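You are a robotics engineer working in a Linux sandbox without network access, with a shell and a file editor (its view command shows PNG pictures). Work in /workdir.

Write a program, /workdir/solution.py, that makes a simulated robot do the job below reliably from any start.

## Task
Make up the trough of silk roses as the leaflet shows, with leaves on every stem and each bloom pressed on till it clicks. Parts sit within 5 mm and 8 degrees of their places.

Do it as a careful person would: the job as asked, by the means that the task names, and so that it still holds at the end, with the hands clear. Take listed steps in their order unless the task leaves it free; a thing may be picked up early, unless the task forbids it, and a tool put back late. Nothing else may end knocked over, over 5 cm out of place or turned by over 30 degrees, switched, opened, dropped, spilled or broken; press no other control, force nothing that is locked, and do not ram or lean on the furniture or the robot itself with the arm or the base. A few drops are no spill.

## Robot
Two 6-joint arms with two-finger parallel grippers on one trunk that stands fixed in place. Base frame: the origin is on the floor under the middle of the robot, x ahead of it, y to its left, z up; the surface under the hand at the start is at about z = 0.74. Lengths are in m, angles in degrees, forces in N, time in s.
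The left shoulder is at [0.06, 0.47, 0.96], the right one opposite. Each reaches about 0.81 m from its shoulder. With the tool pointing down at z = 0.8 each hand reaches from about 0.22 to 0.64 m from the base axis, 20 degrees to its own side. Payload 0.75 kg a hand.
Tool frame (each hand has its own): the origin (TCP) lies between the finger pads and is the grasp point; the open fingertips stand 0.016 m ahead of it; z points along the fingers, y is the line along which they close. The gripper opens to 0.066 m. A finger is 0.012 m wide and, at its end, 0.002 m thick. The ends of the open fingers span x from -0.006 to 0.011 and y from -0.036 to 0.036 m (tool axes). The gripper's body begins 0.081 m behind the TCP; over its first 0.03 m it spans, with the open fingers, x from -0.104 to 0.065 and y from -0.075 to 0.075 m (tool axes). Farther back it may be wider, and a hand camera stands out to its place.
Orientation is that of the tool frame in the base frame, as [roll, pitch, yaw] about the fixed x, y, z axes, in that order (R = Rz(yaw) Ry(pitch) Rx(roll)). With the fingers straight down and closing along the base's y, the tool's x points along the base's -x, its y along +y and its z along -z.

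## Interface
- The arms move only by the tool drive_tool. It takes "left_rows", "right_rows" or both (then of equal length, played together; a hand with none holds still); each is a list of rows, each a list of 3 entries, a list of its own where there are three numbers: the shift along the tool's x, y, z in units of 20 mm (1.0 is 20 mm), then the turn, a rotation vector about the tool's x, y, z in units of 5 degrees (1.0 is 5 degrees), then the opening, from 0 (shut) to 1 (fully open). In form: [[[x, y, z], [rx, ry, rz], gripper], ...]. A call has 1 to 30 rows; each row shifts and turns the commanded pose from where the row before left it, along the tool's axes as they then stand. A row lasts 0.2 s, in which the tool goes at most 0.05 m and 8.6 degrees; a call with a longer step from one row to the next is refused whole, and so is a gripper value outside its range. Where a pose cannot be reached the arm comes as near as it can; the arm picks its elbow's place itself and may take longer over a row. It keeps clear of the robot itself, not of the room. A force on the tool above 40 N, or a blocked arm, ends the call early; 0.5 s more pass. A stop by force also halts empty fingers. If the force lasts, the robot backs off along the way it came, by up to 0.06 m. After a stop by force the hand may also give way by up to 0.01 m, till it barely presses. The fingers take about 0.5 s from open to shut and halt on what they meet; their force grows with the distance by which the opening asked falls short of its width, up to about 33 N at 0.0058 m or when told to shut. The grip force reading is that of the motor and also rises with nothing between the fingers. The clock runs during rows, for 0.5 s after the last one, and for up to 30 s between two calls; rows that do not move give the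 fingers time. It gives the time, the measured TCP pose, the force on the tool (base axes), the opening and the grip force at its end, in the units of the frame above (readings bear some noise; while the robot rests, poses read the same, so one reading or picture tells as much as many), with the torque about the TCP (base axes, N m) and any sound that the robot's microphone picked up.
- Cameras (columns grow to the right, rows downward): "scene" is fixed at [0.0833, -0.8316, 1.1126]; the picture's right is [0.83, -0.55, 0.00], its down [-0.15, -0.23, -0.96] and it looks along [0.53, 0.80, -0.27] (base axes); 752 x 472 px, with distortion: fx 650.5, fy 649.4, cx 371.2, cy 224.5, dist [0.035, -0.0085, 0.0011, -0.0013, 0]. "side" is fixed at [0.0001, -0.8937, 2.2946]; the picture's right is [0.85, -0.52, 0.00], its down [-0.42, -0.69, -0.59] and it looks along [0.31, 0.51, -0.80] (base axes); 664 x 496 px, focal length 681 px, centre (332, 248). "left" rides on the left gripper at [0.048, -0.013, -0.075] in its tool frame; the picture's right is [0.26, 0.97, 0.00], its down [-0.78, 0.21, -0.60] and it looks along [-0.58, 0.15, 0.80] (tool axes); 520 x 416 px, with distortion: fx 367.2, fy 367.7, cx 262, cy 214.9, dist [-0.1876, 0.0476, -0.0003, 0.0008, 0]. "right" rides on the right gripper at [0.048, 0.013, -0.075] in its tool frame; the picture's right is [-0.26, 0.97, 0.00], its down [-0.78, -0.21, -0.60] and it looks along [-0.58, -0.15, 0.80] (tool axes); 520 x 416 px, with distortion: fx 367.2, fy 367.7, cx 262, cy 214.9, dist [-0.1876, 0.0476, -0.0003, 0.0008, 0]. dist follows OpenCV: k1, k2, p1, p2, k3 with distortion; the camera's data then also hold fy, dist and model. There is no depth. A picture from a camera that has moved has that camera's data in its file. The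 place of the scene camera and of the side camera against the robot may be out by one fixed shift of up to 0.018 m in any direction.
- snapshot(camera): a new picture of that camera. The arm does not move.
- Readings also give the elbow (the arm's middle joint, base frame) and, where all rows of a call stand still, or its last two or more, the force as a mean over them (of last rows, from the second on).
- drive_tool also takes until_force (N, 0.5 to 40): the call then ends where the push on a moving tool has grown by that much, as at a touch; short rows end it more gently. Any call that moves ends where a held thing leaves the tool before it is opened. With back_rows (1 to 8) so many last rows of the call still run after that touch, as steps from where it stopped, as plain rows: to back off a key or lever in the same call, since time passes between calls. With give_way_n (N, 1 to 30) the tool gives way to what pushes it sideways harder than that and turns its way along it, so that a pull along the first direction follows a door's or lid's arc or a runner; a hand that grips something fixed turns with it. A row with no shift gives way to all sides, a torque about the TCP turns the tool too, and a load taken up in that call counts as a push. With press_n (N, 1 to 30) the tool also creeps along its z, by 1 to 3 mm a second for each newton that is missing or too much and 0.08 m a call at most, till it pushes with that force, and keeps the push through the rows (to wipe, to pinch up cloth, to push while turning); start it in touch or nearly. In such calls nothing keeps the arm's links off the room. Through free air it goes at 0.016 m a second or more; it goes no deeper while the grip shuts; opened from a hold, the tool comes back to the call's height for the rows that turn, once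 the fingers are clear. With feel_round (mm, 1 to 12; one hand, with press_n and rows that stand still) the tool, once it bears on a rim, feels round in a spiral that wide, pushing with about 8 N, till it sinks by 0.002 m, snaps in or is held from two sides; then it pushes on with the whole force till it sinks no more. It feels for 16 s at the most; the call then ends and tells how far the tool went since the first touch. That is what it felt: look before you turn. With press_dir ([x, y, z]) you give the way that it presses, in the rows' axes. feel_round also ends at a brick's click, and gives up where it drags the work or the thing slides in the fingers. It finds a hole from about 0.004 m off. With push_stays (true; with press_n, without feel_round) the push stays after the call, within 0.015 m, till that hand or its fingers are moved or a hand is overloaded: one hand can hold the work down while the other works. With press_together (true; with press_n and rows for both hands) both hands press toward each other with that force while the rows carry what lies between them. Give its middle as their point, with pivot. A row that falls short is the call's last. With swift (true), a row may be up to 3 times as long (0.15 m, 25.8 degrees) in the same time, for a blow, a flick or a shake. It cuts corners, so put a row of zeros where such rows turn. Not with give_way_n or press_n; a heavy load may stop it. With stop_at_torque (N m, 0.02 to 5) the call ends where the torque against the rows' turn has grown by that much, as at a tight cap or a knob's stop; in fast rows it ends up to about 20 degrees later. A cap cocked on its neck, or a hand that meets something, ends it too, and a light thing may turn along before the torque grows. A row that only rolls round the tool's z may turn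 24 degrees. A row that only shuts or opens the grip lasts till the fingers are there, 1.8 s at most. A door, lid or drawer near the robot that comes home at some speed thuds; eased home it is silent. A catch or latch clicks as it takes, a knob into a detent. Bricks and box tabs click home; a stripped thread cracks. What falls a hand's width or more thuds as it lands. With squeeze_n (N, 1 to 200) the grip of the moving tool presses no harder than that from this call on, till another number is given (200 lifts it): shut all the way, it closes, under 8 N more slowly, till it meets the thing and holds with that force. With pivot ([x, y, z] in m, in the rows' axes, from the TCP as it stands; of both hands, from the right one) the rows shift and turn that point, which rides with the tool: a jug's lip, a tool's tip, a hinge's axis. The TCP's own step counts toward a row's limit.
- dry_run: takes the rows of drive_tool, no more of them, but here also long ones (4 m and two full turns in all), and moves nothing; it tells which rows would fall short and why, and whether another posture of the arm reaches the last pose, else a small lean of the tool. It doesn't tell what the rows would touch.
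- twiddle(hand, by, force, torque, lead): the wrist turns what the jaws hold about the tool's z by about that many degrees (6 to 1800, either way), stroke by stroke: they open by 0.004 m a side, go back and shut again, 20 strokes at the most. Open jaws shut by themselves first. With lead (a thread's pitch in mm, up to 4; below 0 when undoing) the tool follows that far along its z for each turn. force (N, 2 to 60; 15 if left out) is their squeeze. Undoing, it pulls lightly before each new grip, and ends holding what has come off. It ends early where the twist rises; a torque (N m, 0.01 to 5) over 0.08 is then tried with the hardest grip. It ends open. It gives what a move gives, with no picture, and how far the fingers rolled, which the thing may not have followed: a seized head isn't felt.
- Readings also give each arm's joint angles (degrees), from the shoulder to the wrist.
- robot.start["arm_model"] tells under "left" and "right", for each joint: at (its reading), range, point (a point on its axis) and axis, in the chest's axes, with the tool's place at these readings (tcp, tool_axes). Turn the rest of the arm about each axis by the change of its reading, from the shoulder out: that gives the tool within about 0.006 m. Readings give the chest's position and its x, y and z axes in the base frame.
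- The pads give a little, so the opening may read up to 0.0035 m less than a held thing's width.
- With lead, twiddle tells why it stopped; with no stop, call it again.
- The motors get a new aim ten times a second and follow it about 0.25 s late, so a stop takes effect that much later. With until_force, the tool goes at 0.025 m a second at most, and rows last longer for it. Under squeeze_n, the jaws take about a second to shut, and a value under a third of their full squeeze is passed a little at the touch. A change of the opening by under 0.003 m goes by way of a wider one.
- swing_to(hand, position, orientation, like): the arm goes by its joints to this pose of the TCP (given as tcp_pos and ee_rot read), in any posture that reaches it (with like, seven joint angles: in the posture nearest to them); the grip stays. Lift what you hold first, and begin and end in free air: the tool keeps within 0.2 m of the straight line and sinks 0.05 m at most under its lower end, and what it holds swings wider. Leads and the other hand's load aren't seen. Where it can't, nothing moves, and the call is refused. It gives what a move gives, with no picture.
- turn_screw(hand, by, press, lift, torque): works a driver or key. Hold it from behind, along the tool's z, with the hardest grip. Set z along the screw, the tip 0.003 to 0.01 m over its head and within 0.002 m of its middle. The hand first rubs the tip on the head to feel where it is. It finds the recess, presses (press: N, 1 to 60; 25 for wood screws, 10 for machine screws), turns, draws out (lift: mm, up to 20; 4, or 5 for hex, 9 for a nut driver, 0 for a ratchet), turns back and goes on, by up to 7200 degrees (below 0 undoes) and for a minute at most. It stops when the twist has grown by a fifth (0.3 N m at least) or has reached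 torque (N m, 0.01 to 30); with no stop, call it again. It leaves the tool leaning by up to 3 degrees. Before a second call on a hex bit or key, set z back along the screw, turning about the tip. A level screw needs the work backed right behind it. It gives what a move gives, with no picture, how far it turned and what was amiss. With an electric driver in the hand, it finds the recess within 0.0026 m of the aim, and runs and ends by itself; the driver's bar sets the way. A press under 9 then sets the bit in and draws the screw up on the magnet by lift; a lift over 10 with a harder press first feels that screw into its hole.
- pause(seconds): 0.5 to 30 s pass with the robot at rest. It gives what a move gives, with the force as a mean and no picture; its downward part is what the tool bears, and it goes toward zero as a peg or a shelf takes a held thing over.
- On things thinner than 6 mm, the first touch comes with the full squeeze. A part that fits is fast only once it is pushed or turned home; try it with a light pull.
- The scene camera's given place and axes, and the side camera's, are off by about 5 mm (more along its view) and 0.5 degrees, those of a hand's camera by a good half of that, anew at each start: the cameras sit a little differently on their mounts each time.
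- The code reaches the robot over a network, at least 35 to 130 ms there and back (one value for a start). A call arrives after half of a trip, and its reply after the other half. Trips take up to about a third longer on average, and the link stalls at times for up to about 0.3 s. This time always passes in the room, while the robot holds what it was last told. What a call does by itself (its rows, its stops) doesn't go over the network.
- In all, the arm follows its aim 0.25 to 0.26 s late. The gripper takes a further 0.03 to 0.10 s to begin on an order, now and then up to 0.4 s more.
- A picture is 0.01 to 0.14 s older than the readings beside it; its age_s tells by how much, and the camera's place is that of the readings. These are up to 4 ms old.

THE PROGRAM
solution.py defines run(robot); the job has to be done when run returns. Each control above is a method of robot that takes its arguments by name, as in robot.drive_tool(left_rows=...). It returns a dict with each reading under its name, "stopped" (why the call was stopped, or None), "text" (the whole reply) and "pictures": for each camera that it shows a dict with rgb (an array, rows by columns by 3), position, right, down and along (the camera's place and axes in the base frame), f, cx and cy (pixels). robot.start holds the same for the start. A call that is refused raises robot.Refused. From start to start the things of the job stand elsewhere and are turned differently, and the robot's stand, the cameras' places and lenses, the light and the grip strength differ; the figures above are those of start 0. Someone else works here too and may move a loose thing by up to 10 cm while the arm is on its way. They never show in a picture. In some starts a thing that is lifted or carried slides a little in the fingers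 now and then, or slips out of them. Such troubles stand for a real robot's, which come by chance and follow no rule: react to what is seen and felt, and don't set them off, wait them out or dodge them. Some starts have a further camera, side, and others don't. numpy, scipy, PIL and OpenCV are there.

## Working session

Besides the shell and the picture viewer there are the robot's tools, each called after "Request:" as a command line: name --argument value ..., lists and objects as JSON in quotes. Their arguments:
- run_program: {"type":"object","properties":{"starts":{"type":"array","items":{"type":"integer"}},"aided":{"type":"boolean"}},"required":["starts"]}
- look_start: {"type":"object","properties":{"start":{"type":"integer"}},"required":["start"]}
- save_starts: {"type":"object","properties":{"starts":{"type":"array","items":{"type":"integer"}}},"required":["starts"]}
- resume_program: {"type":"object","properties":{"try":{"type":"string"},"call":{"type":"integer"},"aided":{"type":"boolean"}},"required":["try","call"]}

Start 0 reads:
t: 0.0
left_tcp_pos: [0.3798, 0.3299, 1.0237]
left_ee_rot: [179.7, -0.5, 179.9]
left_wrist_force: [-0.1, -0.9, 1.0]
left_moment: [0.0, 0.02, -0.01]
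left_gripper_width: 0.0661
left_grip_force: 0.0
left_joint angles: [23.7, -1.2, 0.0, 98.4, -0.1, 83.4, 23.6]
left_elbow: [0.1092, 0.4478, 1.2611]
right_tcp_pos: [0.3509, -0.049, 1.0215]
right_ee_rot: [-179.4, -0.4, -179.9]
right_wrist_force: [-0.4, 0.1, -0.5]
right_moment: [-0.03, 0.04, -0.01]
right_gripper_width: 0.0661
right_grip_force: 0.1
right_joint angles: [55.3, 34.2, 0.0, 47.0, 0.0, 99.6, 55.2]
right_elbow: [0.1841, -0.2911, 1.1751]
chest position: [0.0, 0.0, 0.96]
chest axes: [[1.0, 0.0, 0.0], [0.0, 1.0, 0.0], [0.0, 0.0, 1.0]]
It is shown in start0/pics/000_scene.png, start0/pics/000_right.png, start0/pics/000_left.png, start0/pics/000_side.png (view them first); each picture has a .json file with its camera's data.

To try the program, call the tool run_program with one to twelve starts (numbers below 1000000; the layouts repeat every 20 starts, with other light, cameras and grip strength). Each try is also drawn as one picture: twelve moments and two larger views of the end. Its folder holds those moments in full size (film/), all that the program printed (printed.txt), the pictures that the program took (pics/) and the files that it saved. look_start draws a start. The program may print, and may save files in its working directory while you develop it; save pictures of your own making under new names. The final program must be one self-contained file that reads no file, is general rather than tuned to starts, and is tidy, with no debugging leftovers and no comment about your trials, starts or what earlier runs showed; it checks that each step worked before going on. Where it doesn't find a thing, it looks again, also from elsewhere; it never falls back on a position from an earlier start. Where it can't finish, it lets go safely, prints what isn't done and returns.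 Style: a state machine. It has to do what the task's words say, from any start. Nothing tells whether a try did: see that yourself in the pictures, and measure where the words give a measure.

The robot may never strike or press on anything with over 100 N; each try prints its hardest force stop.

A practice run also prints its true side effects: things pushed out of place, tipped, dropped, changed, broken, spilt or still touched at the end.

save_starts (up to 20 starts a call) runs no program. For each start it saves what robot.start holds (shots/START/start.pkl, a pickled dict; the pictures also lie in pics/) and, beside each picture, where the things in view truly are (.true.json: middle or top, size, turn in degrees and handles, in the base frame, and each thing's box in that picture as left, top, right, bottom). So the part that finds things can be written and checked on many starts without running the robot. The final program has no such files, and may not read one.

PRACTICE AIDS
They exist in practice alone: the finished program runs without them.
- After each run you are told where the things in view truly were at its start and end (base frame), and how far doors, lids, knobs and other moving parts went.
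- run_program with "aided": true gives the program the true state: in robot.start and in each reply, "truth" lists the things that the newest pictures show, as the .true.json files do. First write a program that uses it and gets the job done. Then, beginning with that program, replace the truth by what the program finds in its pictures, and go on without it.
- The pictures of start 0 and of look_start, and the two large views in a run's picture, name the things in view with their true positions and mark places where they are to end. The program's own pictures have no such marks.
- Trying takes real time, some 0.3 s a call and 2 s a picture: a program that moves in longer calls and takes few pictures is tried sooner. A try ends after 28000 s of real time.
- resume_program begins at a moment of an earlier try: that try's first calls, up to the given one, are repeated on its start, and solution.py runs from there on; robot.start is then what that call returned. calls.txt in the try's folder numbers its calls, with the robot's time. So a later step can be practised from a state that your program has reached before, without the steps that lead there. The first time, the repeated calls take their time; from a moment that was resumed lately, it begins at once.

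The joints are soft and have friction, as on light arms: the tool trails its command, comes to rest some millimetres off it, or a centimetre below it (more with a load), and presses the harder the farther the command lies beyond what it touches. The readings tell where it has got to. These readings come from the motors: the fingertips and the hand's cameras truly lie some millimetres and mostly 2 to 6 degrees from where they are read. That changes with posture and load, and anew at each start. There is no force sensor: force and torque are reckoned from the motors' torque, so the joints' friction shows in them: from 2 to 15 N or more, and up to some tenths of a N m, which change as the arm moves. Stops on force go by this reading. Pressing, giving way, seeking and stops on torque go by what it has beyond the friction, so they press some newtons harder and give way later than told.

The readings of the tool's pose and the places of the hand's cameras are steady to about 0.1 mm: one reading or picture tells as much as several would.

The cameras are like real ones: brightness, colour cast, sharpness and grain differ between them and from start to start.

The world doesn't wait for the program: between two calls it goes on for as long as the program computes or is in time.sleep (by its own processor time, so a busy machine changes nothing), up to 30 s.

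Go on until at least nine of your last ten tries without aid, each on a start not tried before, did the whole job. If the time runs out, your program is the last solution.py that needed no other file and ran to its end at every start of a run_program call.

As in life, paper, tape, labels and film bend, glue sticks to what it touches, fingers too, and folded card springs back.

```bash
cd /workdir; ls -laR . | head -50; cat start0/pics/*.json; nproc; free -g; python3 -V; pip list 2>/dev/null
```

```text
.:
total 16
drwxr-xr-x  4 agent agent 4096 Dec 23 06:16 .
drwxr-xr-x 22 root  root  4096 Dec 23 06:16 ..
drwxr-xr-x  2 agent agent 4096 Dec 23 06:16 pics
drwxr-xr-x  3 agent agent 4096 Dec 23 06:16 start0

./pics:
total 8
drwxr-xr-x 2 agent agent 4096 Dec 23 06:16 .
drwxr-xr-x 4 agent agent 4096 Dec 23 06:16 ..

./start0:
total 12
drwxr-xr-x 3 agent agent 4096 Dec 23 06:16 .
drwxr-xr-x 4 agent agent 4096 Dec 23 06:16 ..
drwxr-xr-x 2 agent agent 4096 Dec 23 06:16 pics

./start0/pics:
total 1756
drwxr-xr-x 2 agent agent   4096 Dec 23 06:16 .
drwxr-xr-x 3 agent agent   4096 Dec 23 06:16 ..
-rw-r--r-- 1 agent agent    277 Jan  1  1970 000_left.json
-rw-r--r-- 1 agent agent 299558 Jan  1  1970 000_left.png
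-rw-r--r-- 1 agent agent    279 Jan  1  1970 000_right.json
-rw-r--r-- 1 agent agent 336566 Jan  1  1970 000_right.png
-rw-r--r-- 1 agent agent    277 Jan  1  1970 000_scene.json
-rw-r--r-- 1 agent agent 600608 Jan  1  1970 000_scene.png
-rw-r--r-- 1 agent agent    199 Jan  1  1970 000_side.json
-rw-r--r-- 1 agent agent 524406 Jan  1  1970 000_side.png
{"position": [0.3323, 0.3164, 1.0994], "right": [-0.2541, 0.9672, 0.0097], "down": [0.7827, 0.1997, 0.5896], "along": [0.5682, 0.1573, -0.8076], "f": 367.2, "cx": 262.0, "cy": 214.9, "fy": 367.7, "dist": [-0.1876, 0.0476, -0.0003, 0.0008, 0], "model": "radial", "age_s": 0.048}{"position": [0.3026, -0.0358, 1.0962], "right": [0.255, 0.9669, -0.0109], "down": [0.7812, -0.1994, 0.5916], "along": [0.5699, -0.1593, -0.8061], "f": 367.2, "cx": 262.0, "cy": 214.9, "fy": 367.7, "dist": [-0.1876, 0.0476, -0.0003, 0.0008, 0], "model": "radial", "age_s": 0.041}{"position": [0.0833, -0.8316, 1.1126], "right": [0.8339, -0.5519, 0.0], "down": [-0.1516, -0.2291, -0.9615], "along": [0.5306, 0.8018, -0.2748], "f": 650.5, "cx": 371.2, "cy": 224.5, "fy": 649.4, "dist": [0.035, -0.0085, 0.0011, -0.0013, 0], "model": "radial", "age_s": 0.079}{"position": [0.0001, -0.8937, 2.2946], "right": [0.8534, -0.5213, 0.0], "down": [-0.4196, -0.6868, -0.5935], "along": [0.3094, 0.5064, -0.8049], "f": 681.4, "cx": 332.0, "cy": 248.0, "age_s": 0.097}2
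               total        used        free      shared  buff/cache   available
Mem:               3           0           3           0           0           3
Swap:              0           0           0
Python 3.13.15
```

View /workdir/start0/pics/000_scene.png

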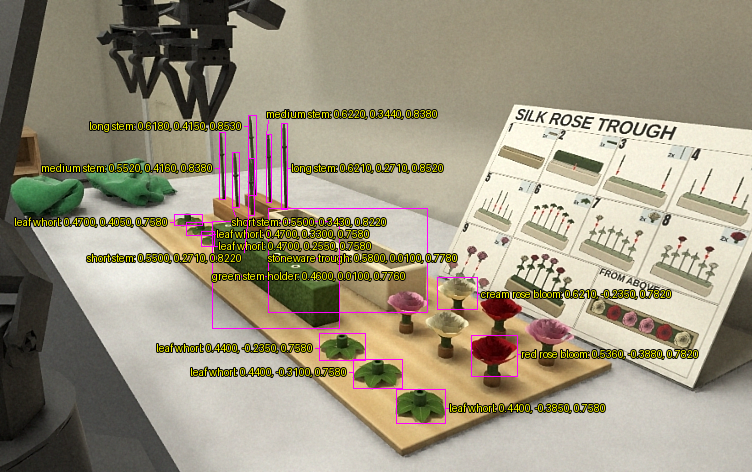

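View /workdir/start0/pics/000_right.png

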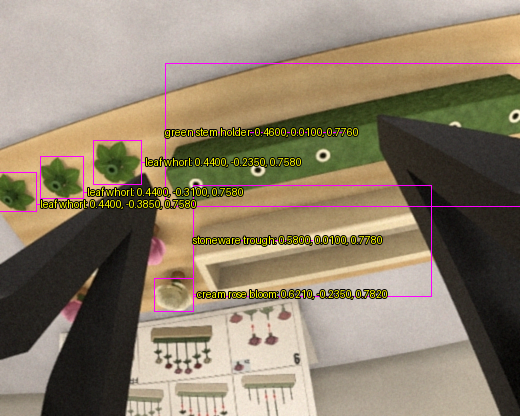

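View /workdir/start0/pics/000_left.png

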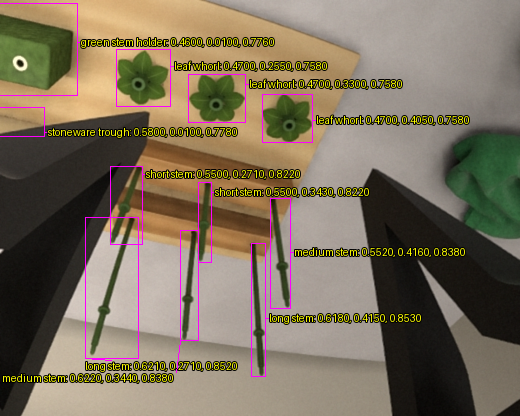

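View /workdir/start0/pics/000_side.png

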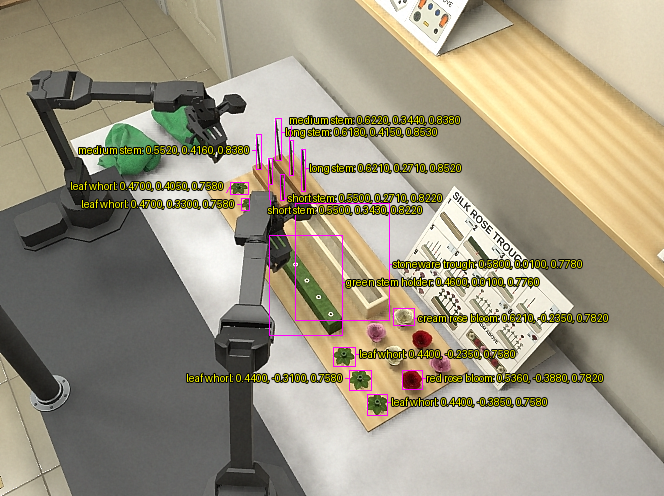

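Request:
save_starts --starts '[0,1,2,3,4,5,6,7,8,9,10,11,12,13,14,15,16,17,18,19]'

```text
shots/0: start.pkl, pics/000_scene.true.json, pics/000_right.true.json, pics/000_left.true.json, pics/000_side.true.json
shots/1: start.pkl, pics/000_scene.true.json, pics/000_right.true.json, pics/000_left.true.json, pics/000_side.true.json
shots/2: start.pkl, pics/000_scene.true.json, pics/000_right.true.json, pics/000_left.true.json, pics/000_side.true.json
shots/3: start.pkl, pics/000_scene.true.json, pics/000_right.true.json, pics/000_left.true.json, pics/000_side.true.json
shots/4: start.pkl, pics/000_scene.true.json, pics/000_right.true.json, pics/000_left.true.json, pics/000_side.true.json
shots/5: start.pkl, pics/000_scene.true.json, pics/000_right.true.json, pics/000_left.true.json, pics/000_side.true.json
shots/6: start.pkl, pics/000_scene.true.json, pics/000_right.true.json, pics/000_left.true.json, pics/000_side.true.json
shots/7: start.pkl, pics/000_scene.true.json, pics/000_right.true.json, pics/000_left.true.json, pics/000_side.true.json
shots/8: start.pkl, pics/000_scene.true.json, pics/000_right.true.json, pics/000_left.true.json, pics/000_side.true.json
shots/9: start.pkl, pics/000_scene.true.json, pics/000_right.true.json, pics/000_left.true.json, pics/000_side.true.json
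shots/10: start.pkl, pics/000_scene.true.json, pics/000_right.true.json, pics/000_left.true.json, pics/000_side.true.json
shots/11: start.pkl, pics/000_scene.true.json, pics/000_right.true.json, pics/000_left.true.json, pics/000_side.true.json
shots/12: start.pkl, pics/000_scene.true.json, pics/000_right.true.json, pics/000_left.true.json, pics/000_side.true.json
shots/13: start.pkl, pics/000_scene.true.json, pics/000_right.true.json, pics/000_left.true.json, pics/000_side.true.json
shots/14: start.pkl, pics/000_scene.true.json, pics/000_right.true.json, pics/000_left.true.json, pics/000_side.true.json
shots/15: start.pkl, pics/000_scene.true.json, pics/000_right.true.json, pics/000_left.true.json, pics/000_side.true.json
shots/16: start.pkl, pics/000_scene.true.json, pics/000_right.true.json, pics/000_left.true.json, pics/000_side.true.json
shots/17: start.pkl, pics/000_scene.true.json, pics/000_right.true.json, pics/000_left.true.json, pics/000_side.true.json
shots/18: start.pkl, pics/000_scene.true.json, pics/000_right.true.json, pics/000_left.true.json, pics/000_side.true.json
shots/19: start.pkl, pics/000_scene.true.json, pics/000_right.true.json, pics/000_left.true.json, pics/000_side.true.json
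```

```bash
cd /workdir; ls shots/0 shots/0/pics; python3 -c "
import pickle,json
s=pickle.load(open('shots/0/start.pkl','rb'))
for k,v in s.items():
    if k=='pictures':
        for c,p in v.items(): print(c,{a:(b if a!='rgb' else b.shape) for a,b in p.items()})
    else: print(k,':',v)
"; for c in scene side left right; do echo; echo $c; cat shots/0/pics/000_$c.true.json; done
```

```text
shots/0:
pics
start.pkl

shots/0/pics:
000_left.json
000_left.png
000_left.true.json
000_right.json
000_right.png
000_right.true.json
000_scene.json
000_scene.png
000_scene.true.json
000_side.json
000_side.png
000_side.true.json
stopped : None
text : t: 0.0
left_tcp_pos: [0.3798, 0.3299, 1.0237]
left_ee_rot: [179.7, -0.5, 179.9]
left_wrist_force: [-0.1, -0.9, 1.0]
left_moment: [0.0, 0.02, -0.01]
left_gripper_width: 0.0661
left_grip_force: 0.0
left_joint angles: [23.7, -1.2, 0.0, 98.4, -0.1, 83.4, 23.6]
left_elbow: [0.1092, 0.4478, 1.2611]
right_tcp_pos: [0.3509, -0.049, 1.0215]
right_ee_rot: [-179.4, -0.4, -179.9]
right_wrist_force: [-0.4, 0.1, -0.5]
right_moment: [-0.03, 0.04, -0.01]
right_gripper_width: 0.0661
right_grip_force: 0.1
right_joint angles: [55.3, 34.2, 0.0, 47.0, 0.0, 99.6, 55.2]
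right_elbow: [0.1841, -0.2911, 1.1751]
chest position: [0.0, 0.0, 0.96]
chest axes: [[1.0, 0.0, 0.0], [0.0, 1.0, 0.0], [0.0, 0.0, 1.0]]
t : 0.0
left_tcp_pos : [0.3798, 0.3299, 1.0237]
left_ee_rot : [179.7, -0.5, 179.9]
left_wrist_force : [-0.1, -0.9, 1.0]
left_moment : [0.0, 0.02, -0.01]
left_gripper_width : 0.0661
left_grip_force : 0.0
left_joint angles : [23.7, -1.2, 0.0, 98.4, -0.1, 83.4, 23.6]
left_elbow : [0.1092, 0.4478, 1.2611]
right_tcp_pos : [0.3509, -0.049, 1.0215]
right_ee_rot : [-179.4, -0.4, -179.9]
right_wrist_force : [-0.4, 0.1, -0.5]
right_moment : [-0.03, 0.04, -0.01]
right_gripper_width : 0.0661
right_grip_force : 0.1
right_joint angles : [55.3, 34.2, 0.0, 47.0, 0.0, 99.6, 55.2]
right_elbow : [0.1841, -0.2911, 1.1751]
chest position : [0.0, 0.0, 0.96]
chest axes : [[1.0, 0.0, 0.0], [0.0, 1.0, 0.0], [0.0, 0.0, 1.0]]
scene {'position': array([ 0.0833, -0.8316,  1.1126]), 'right': array([ 0.8339, -0.5519,  0.    ]), 'down': array([-0.1516, -0.2291, -0.9615]), 'along': array([ 0.5306,  0.8018, -0.2748]), 'f': 650.5, 'cx': 371.2, 'cy': 224.5, 'fy': 649.4, 'dist': array([ 0.035 , -0.0085,  0.0011, -0.0013,  0.    ]), 'model': 'radial', 'age_s': 0.079, 'rgb': (472, 752, 3)}
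right {'position': array([ 0.3026, -0.0358,  1.0962]), 'right': array([ 0.255 ,  0.9669, -0.0109]), 'down': array([ 0.7812, -0.1994,  0.5916]), 'along': array([ 0.5699, -0.1593, -0.8061]), 'f': 367.2, 'cx': 262.0, 'cy': 214.9, 'fy': 367.7, 'dist': array([-0.1876,  0.0476, -0.0003,  0.0008,  0.    ]), 'model': 'radial', 'age_s': 0.041, 'rgb': (416, 520, 3)}
left {'position': array([0.3323, 0.3164, 1.0994]), 'right': array([-0.2541,  0.9672,  0.0097]), 'down': array([0.7827, 0.1997, 0.5896]), 'along': array([ 0.5682,  0.1573, -0.8076]), 'f': 367.2, 'cx': 262.0, 'cy': 214.9, 'fy': 367.7, 'dist': array([-0.1876,  0.0476, -0.0003,  0.0008,  0.    ]), 'model': 'radial', 'age_s': 0.048, 'rgb': (416, 520, 3)}
side {'position': array([ 1.0000e-04, -8.9370e-01,  2.2946e+00]), 'right': array([ 0.8534, -0.5213,  0.    ]), 'down': array([-0.4196, -0.6868, -0.5935]), 'along': array([ 0.3094,  0.5064, -0.8049]), 'f': 681.4, 'cx': 332.0, 'cy': 248.0, 'age_s': 0.097, 'rgb': (496, 664, 3)}
arm_model : {'left': {'at': [23.72, -1.16, 0.0, 98.38, -0.09, 83.4, 23.59], 'range': [[-175.0, 175.0], [-104.0, 70.0], [0.0, 0.0], [2.0, 178.0], [-175.0, 175.0], [-105.0, 126.0], [-175.0, 175.0]], 'point': [[0.06, 0.47, -0.048], [0.06, 0.47, 0.0], [0.06, 0.47, 0.0], [0.109, 0.4485, 0.3011], [0.2906, 0.3687, 0.276], [0.3814, 0.3287, 0.2634], [0.3805, 0.3293, 0.1587]], 'axis': [[0.0, 0.0, -1.0], [0.4023, 0.9155, 0.0], [0.0, 0.0, 0.0], [0.4023, 0.9155, 0.0], [-0.9082, 0.3991, 0.1257], [0.4025, 0.9154, 0.0015], [0.0093, -0.0057, 0.9999]], 'slides': [False, False, False, False, False, False, False], 'tcp': [0.3797, 0.3299, 0.0637], 'tool_axes': [[-1.0, 0.0016, 0.0085], [0.0017, 1.0, 0.0057], [-0.0085, 0.0057, -0.9999]]}, 'right': {'at': [55.35, 34.17, 0.0, 46.96, 0.0, 99.59, 55.23], 'range': [[-175.0, 175.0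], [-104.0, 70.0], [0.0, 0.0], [2.0, 178.0], [-175.0, 175.0], [-105.0, 126.0], [-175.0, 175.0]], 'point': [[0.06, -0.47, -0.0481], [0.06, -0.47, 0.0], [0.06, -0.47, 0.0], [0.1838, -0.2909, 0.2148], [0.2962, -0.1283, 0.2456], [0.3524, -0.047, 0.261], [0.3516, -0.0481, 0.1563]], 'axis': [[0.0, 0.0, 1.0], [-0.8226, 0.5686, 0.0], [0.0, 0.0, 0.0], [-0.8226, 0.5686, 0.0], [0.5618, 0.8128, 0.1542], [-0.8226, 0.5686, 0.0001], [-0.0072, -0.0103, -0.9999]], 'slides': [False, False, False, False, False, False, False], 'tcp': [0.351, -0.0491, 0.0613], 'tool_axes': [[-1.0, -0.0012, 0.0064], [-0.0012, 0.9999, -0.0103], [-0.0064, -0.0103, -0.9999]]}}

scene
{"time_s": 0.0, "things": [{"name": "stoneware trough", "centre": [0.58, 0.01, 0.778], "size": [0.376, 0.068, 0.058], "yaw": -90.0, "tilt": 0, "foot_top_z": [0.749, 0.807], "box": [268, 208, 427, 312]}, {"name": "green stem holder", "centre": [0.46, 0.01, 0.776], "size": [0.35, 0.04, 0.055], "yaw": -90.0, "tilt": 0, "foot_top_z": [0.749, 0.804], "box": [212, 221, 339, 328]}, {"name": "short stem", "centre": [0.55, 0.343, 0.822], "size": [0.011, 0.011, 0.139], "yaw": -90.0, "tilt": 0, "foot_top_z": [0.753, 0.892], "box": [232, 152, 239, 207]}, {"name": "leaf whorl", "centre": [0.47, 0.405, 0.758], "size": [0.053, 0.053, 0.018], "yaw": -90.0, "tilt": 0, "foot_top_z": [0.749, 0.767], "box": [174, 214, 202, 225]}, {"name": "medium stem", "centre": [0.552, 0.416, 0.838], "size": [0.011, 0.011, 0.169], "yaw": -90.0, "tilt": 1, "foot_top_z": [0.753, 0.922], "box": [219, 132, 225, 199]}, {"name": "leaf whorl", "centre": [0.47, 0.33, 0.758], "size": [0.053, 0.053, 0.018], "yaw": -73.0, "tilt": 0, "foot_top_z": [0.749, 0.767], "box": [186, 222, 212, 235]}, {"name": "long stem", "centre": [0.618, 0.415, 0.853], "size": [0.011, 0.011, 0.199], "yaw":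 -90.0, "tilt": 1, "foot_top_z": [0.753, 0.952], "box": [248, 115, 256, 195]}, {"name": "leaf whorl", "centre": [0.47, 0.255, 0.758], "size": [0.053, 0.053, 0.018], "yaw": -56.0, "tilt": 0, "foot_top_z": [0.749, 0.767], "box": [201, 231, 214, 246]}, {"name": "long stem", "centre": [0.621, 0.271, 0.852], "size": [0.011, 0.011, 0.199], "yaw": -90.0, "tilt": 0, "foot_top_z": [0.753, 0.952], "box": [281, 123, 287, 209]}, {"name": "leaf whorl", "centre": [0.44, -0.235, 0.758], "size": [0.053, 0.053, 0.018], "yaw": -39.0, "tilt": 0, "foot_top_z": [0.749, 0.767], "box": [319, 333, 365, 360]}, {"name": "medium stem", "centre": [0.622, 0.344, 0.838], "size": [0.011, 0.011, 0.169], "yaw": -90.0, "tilt": 1, "foot_top_z": [0.753, 0.922], "box": [266, 134, 271, 202]}, {"name": "leaf whorl", "centre": [0.44, -0.31, 0.758], "size": [0.053, 0.053, 0.018], "yaw": -22.0, "tilt": 0, "foot_top_z": [0.749, 0.767], "box": [353, 359, 402, 388]}, {"name": "short stem", "centre": [0.55, 0.271, 0.822], "size": [0.011, 0.011, 0.139], "yaw": -90.0, "tilt": 0, "foot_top_z": [0.753, 0.892], "box": [248, 158, 254, 215]}, {"name": "leaf whorl", "centre": [0.44, -0.385, 0.758], "size": [0.053, 0.053, 0.018], "yaw": -5.0, "tilt": 0, "foot_top_z": [0.749, 0.767], "box": [396, 389, 445, 423]}, {"name": "cream rose bloom", "centre": [0.621, -0.235, 0.782], "size": [0.048, 0.052, 0.041], "yaw": -90.0, "tilt": 0, "foot_top_z": [0.761, 0.802], "box": [437, 277, 477, 309]}, {"name": "red rose bloom", "centre": [0.536, -0.388, 0.782], "size": [0.048, 0.052, 0.041], "yaw": -40.0, "tilt": 0, "foot_top_z": [0.761, 0.802], "box": [471, 335, 517, 376]}]}
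side
{"time_s": 0.0, "things": [{"name": "stoneware trough", "centre": [0.58, 0.01, 0.778], "size": [0.376, 0.068, 0.058], "yaw": -90.0, "tilt": 0, "foot_top_z": [0.749, 0.807], "box": [295, 203, 389, 320]}, {"name": "green stem holder", "centre": [0.46, 0.01, 0.776], "size": [0.35, 0.04, 0.055], "yaw": -90.0, "tilt": 0, "foot_top_z": [0.749, 0.804], "box": [269, 235, 342, 335]}, {"name": "short stem", "centre": [0.55, 0.343, 0.822], "size": [0.011, 0.011, 0.139], "yaw": -90.0, "tilt": 0, "foot_top_z": [0.753, 0.892], "box": [268, 158, 272, 184]}, {"name": "leaf whorl", "centre": [0.47, 0.405, 0.758], "size": [0.053, 0.053, 0.018], "yaw": -90.0, "tilt": 0, "foot_top_z": [0.749, 0.767], "box": [230, 182, 248, 194]}, {"name": "medium stem", "centre": [0.552, 0.416, 0.838], "size": [0.011, 0.011, 0.169], "yaw": -90.0, "tilt": 1, "foot_top_z": [0.753, 0.922], "box": [256, 134, 261, 169]}, {"name": "leaf whorl", "centre": [0.47, 0.33, 0.758], "size": [0.053, 0.053, 0.018], "yaw": -73.0, "tilt": 0, "foot_top_z": [0.749, 0.767], "box": [241, 198, 249, 210]}, {"name": "long stem", "centre": [0.618, 0.415, 0.853], "size": [0.011, 0.011, 0.199], "yaw": -90.0, "tilt": 1, "foot_top_z": [0.753, 0.952], "box": [275, 118, 281, 160]}, {"name": "leaf whorl", "centre": [0.47, 0.255, 0.758], "size": [0.053, 0.053, 0.018], "yaw": -56.0, "tilt": 0, "foot_top_z": [0.749, 0.767]}, {"name": "long stem", "centre": [0.621, 0.271, 0.852], "size": [0.011, 0.011, 0.199], "yaw": -90.0, "tilt": 0, "foot_top_z": [0.753, 0.952], "box": [301, 149, 305, 191]}, {"name": "leaf whorl", "centre": [0.44, -0.235, 0.758], "size": [0.053, 0.053, 0.018], "yaw": -39.0, "tilt": 0, "foot_top_z": [0.749, 0.767], "box": [333, 347, 355, 366]}, {"name": "medium stem", "centre": [0.622, 0.344, 0.838], "size": [0.011, 0.011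, 0.169], "yaw": -90.0, "tilt": 1, "foot_top_z": [0.753, 0.922], "box": [289, 140, 293, 175]}, {"name": "leaf whorl", "centre": [0.44, -0.31, 0.758], "size": [0.053, 0.053, 0.018], "yaw": -22.0, "tilt": 0, "foot_top_z": [0.749, 0.767], "box": [349, 370, 371, 390]}, {"name": "short stem", "centre": [0.55, 0.271, 0.822], "size": [0.011, 0.011, 0.139], "yaw": -90.0, "tilt": 0, "foot_top_z": [0.753, 0.892], "box": [280, 174, 284, 200]}, {"name": "leaf whorl", "centre": [0.44, -0.385, 0.758], "size": [0.053, 0.053, 0.018], "yaw": -5.0, "tilt": 0, "foot_top_z": [0.749, 0.767], "box": [367, 394, 387, 415]}, {"name": "cream rose bloom", "centre": [0.621, -0.235, 0.782], "size": [0.048, 0.052, 0.041], "yaw": -90.0, "tilt": 0, "foot_top_z": [0.761, 0.802], "box": [393, 308, 414, 325]}, {"name": "red rose bloom", "centre": [0.536, -0.388, 0.782], "size": [0.048, 0.052, 0.041], "yaw": -40.0, "tilt": 0, "foot_top_z": [0.761, 0.802], "box": [402, 370, 422, 389]}]}
left
{"time_s": 0.0, "things": [{"name": "stoneware trough", "centre": [0.58, 0.01, 0.778], "size": [0.376, 0.068, 0.058], "yaw": -90.0, "tilt": 0, "foot_top_z": [0.749, 0.807], "box": [-17, 107, 44, 136]}, {"name": "green stem holder", "centre": [0.46, 0.01, 0.776], "size": [0.35, 0.04, 0.055], "yaw": -90.0, "tilt": 0, "foot_top_z": [0.749, 0.804], "box": [-14, 3, 77, 95]}, {"name": "short stem", "centre": [0.55, 0.343, 0.822], "size": [0.011, 0.011, 0.139], "yaw": -90.0, "tilt": 0, "foot_top_z": [0.753, 0.892], "box": [198, 182, 211, 262]}, {"name": "leaf whorl", "centre": [0.47, 0.405, 0.758], "size": [0.053, 0.053, 0.018], "yaw": -90.0, "tilt": 0, "foot_top_z": [0.749, 0.767], "box": [262, 94, 312, 142]}, {"name": "medium stem", "centre": [0.552, 0.416, 0.838], "size": [0.011, 0.011, 0.169], "yaw": -90.0, "tilt": 1, "foot_top_z":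 [0.753, 0.922], "box": [270, 198, 290, 308]}, {"name": "leaf whorl", "centre": [0.47, 0.33, 0.758], "size": [0.053, 0.053, 0.018], "yaw": -73.0, "tilt": 0, "foot_top_z": [0.749, 0.767], "box": [188, 74, 245, 122]}, {"name": "long stem", "centre": [0.618, 0.415, 0.853], "size": [0.011, 0.011, 0.199], "yaw": -90.0, "tilt": 1, "foot_top_z": [0.753, 0.952], "box": [251, 243, 265, 376]}, {"name": "leaf whorl", "centre": [0.47, 0.255, 0.758], "size": [0.053, 0.053, 0.018], "yaw": -56.0, "tilt": 0, "foot_top_z": [0.749, 0.767], "box": [116, 49, 170, 106]}, {"name": "long stem", "centre": [0.621, 0.271, 0.852], "size": [0.011, 0.011, 0.199], "yaw": -90.0, "tilt": 0, "foot_top_z": [0.753, 0.952], "box": [85, 217, 138, 358]}, {"name": "leaf whorl", "centre": [0.44, -0.235, 0.758], "size": [0.053, 0.053, 0.018], "yaw": -39.0, "tilt": 0, "foot_top_z": [0.749, 0.767]}, {"name": "medium stem", "centre": [0.622, 0.344, 0.838], "size": [0.011, 0.011, 0.169], "yaw": -90.0, "tilt": 1, "foot_top_z": [0.753, 0.922], "box": [180, 230, 198, 340]}, {"name": "leaf whorl", "centre": [0.44, -0.31, 0.758], "size": [0.053, 0.053, 0.018], "yaw": -22.0, "tilt": 0, "foot_top_z": [0.749, 0.767]}, {"name": "short stem", "centre": [0.55, 0.271, 0.822], "size": [0.011, 0.011, 0.139], "yaw": -90.0, "tilt": 0, "foot_top_z": [0.753, 0.892], "box": [110, 166, 142, 244]}, {"name": "leaf whorl", "centre": [0.44, -0.385, 0.758], "size": [0.053, 0.053, 0.018], "yaw": -5.0, "tilt": 0, "foot_top_z": [0.749, 0.767]}, {"name": "cream rose bloom", "centre": [0.621, -0.235, 0.782], "size": [0.048, 0.052, 0.041], "yaw": -90.0, "tilt": 0, "foot_top_z": [0.761, 0.802]}, {"name": "red rose bloom", "centre": [0.536, -0.388, 0.782], "size": [0.048, 0.052, 0.041], "yaw": -40.0, "tilt": 0, "foot_top_z": [0.761, 0.802]}]}
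right
{"time_s": 0.0, "things": [{"name": "stoneware trough", "centre": [0.58, 0.01, 0.778], "size": [0.376, 0.068, 0.058], "yaw": -90.0, "tilt": 0, "foot_top_z": [0.749, 0.807], "box": [193, 185, 431, 296]}, {"name": "green stem holder", "centre": [0.46, 0.01, 0.776], "size": [0.35, 0.04, 0.055], "yaw": -90.0, "tilt": 0, "foot_top_z": [0.749, 0.804], "box": [165, 63, 544, 206]}, {"name": "short stem", "centre": [0.55, 0.343, 0.822], "size": [0.011, 0.011, 0.139], "yaw": -90.0, "tilt": 0, "foot_top_z": [0.753, 0.892]}, {"name": "leaf whorl", "centre": [0.47, 0.405, 0.758], "size": [0.053, 0.053, 0.018], "yaw": -90.0, "tilt": 0, "foot_top_z": [0.749, 0.767]}, {"name": "medium stem", "centre": [0.552, 0.416, 0.838], "size": [0.011, 0.011, 0.169], "yaw": -90.0, "tilt": 1, "foot_top_z": [0.753, 0.922]}, {"name": "leaf whorl", "centre": [0.47, 0.33, 0.758], "size": [0.053, 0.053, 0.018], "yaw": -73.0, "tilt": 0, "foot_top_z": [0.749, 0.767]}, {"name": "long stem", "centre": [0.618, 0.415, 0.853], "size": [0.011, 0.011, 0.199], "yaw": -90.0, "tilt": 1, "foot_top_z": [0.753, 0.952]}, {"name": "leaf whorl", "centre": [0.47, 0.255, 0.758], "size": [0.053, 0.053, 0.018], "yaw": -56.0, "tilt": 0, "foot_top_z": [0.749, 0.767]}, {"name": "long stem", "centre": [0.621, 0.271, 0.852], "size": [0.011, 0.011, 0.199], "yaw": -90.0, "tilt": 0, "foot_top_z": [0.753, 0.952]}, {"name": "leaf whorl", "centre": [0.44, -0.235, 0.758], "size": [0.053, 0.053, 0.018], "yaw": -39.0, "tilt": 0, "foot_top_z": [0.749, 0.767], "box": [93, 140, 141, 184]}, {"name": "medium stem", "centre": [0.622, 0.344, 0.838], "size": [0.011, 0.011, 0.169], "yaw": -90.0, "tilt": 1, "foot_top_z": [0.753, 0.922]}, {"name": "leaf whorl", "centre": [0.44, -0.31, 0.758], "size": [0.053, 0.053, 0.018], "yaw": -22.0, "tilt":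 0, "foot_top_z": [0.749, 0.767], "box": [40, 156, 83, 198]}, {"name": "short stem", "centre": [0.55, 0.271, 0.822], "size": [0.011, 0.011, 0.139], "yaw": -90.0, "tilt": 0, "foot_top_z": [0.753, 0.892]}, {"name": "leaf whorl", "centre": [0.44, -0.385, 0.758], "size": [0.053, 0.053, 0.018], "yaw": -5.0, "tilt": 0, "foot_top_z": [0.749, 0.767], "box": [-6, 172, 36, 211]}, {"name": "cream rose bloom", "centre": [0.621, -0.235, 0.782], "size": [0.048, 0.052, 0.041], "yaw": -90.0, "tilt": 0, "foot_top_z": [0.761, 0.802], "box": [154, 278, 193, 311]}, {"name": "red rose bloom", "centre": [0.536, -0.388, 0.782], "size": [0.048, 0.052, 0.041], "yaw": -40.0, "tilt": 0, "foot_top_z": [0.761, 0.802]}]}
```

```bash
cd /workdir; mkdir -p tmp; python3 -c "
import cv2,numpy as np
im=cv2.imread('shots/0/pics/000_scene.png')
c=im[90:400,430:752]
cv2.imwrite('tmp/a.png',cv2.resize(c,None,fx=4,fy=4,interpolation=cv2.INTER_CUBIC))
c=im[100:460,160:600]
cv2.imwrite('tmp/b.png',cv2.resize(c,None,fx=3,fy=3,interpolation=cv2.INTER_CUBIC))
ims=[]
import os
for i in range(20):
    im=cv2.imread(f'shots/{i}/pics/000_scene.png'); print(i,im.shape,os.listdir(f'shots/{i}/pics').__len__())
    im=cv2.resize(im,(752,472)); cv2.putText(im,str(i),(10,30),0,1,(0,0,255),2)
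    ims.append(im)
for k in range(0,20,6):
    g=ims[k:k+6]
    while len(g)<6: g.append(np.zeros_like(ims[0]))
    cv2.imwrite(f'tmp/scene{k}.png',np.vstack([np.hstack(g[j:j+2]) for j in range(0,6,2)]))
"
```

```text
0 (472, 752, 3) 12
1 (472, 752, 3) 12
2 (472, 752, 3) 12
3 (472, 752, 3) 12
4 (472, 752, 3) 12
5 (472, 752, 3) 12
6 (472, 752, 3) 12
7 (472, 752, 3) 12
8 (472, 752, 3) 12
9 (472, 752, 3) 12
10 (472, 752, 3) 12
11 (472, 752, 3) 12
12 (472, 752, 3) 12
13 (472, 752, 3) 12
14 (472, 752, 3) 12
15 (472, 752, 3) 12
16 (472, 752, 3) 12
17 (472, 752, 3) 12
18 (472, 752, 3) 12
19 (472, 752, 3) 12
```

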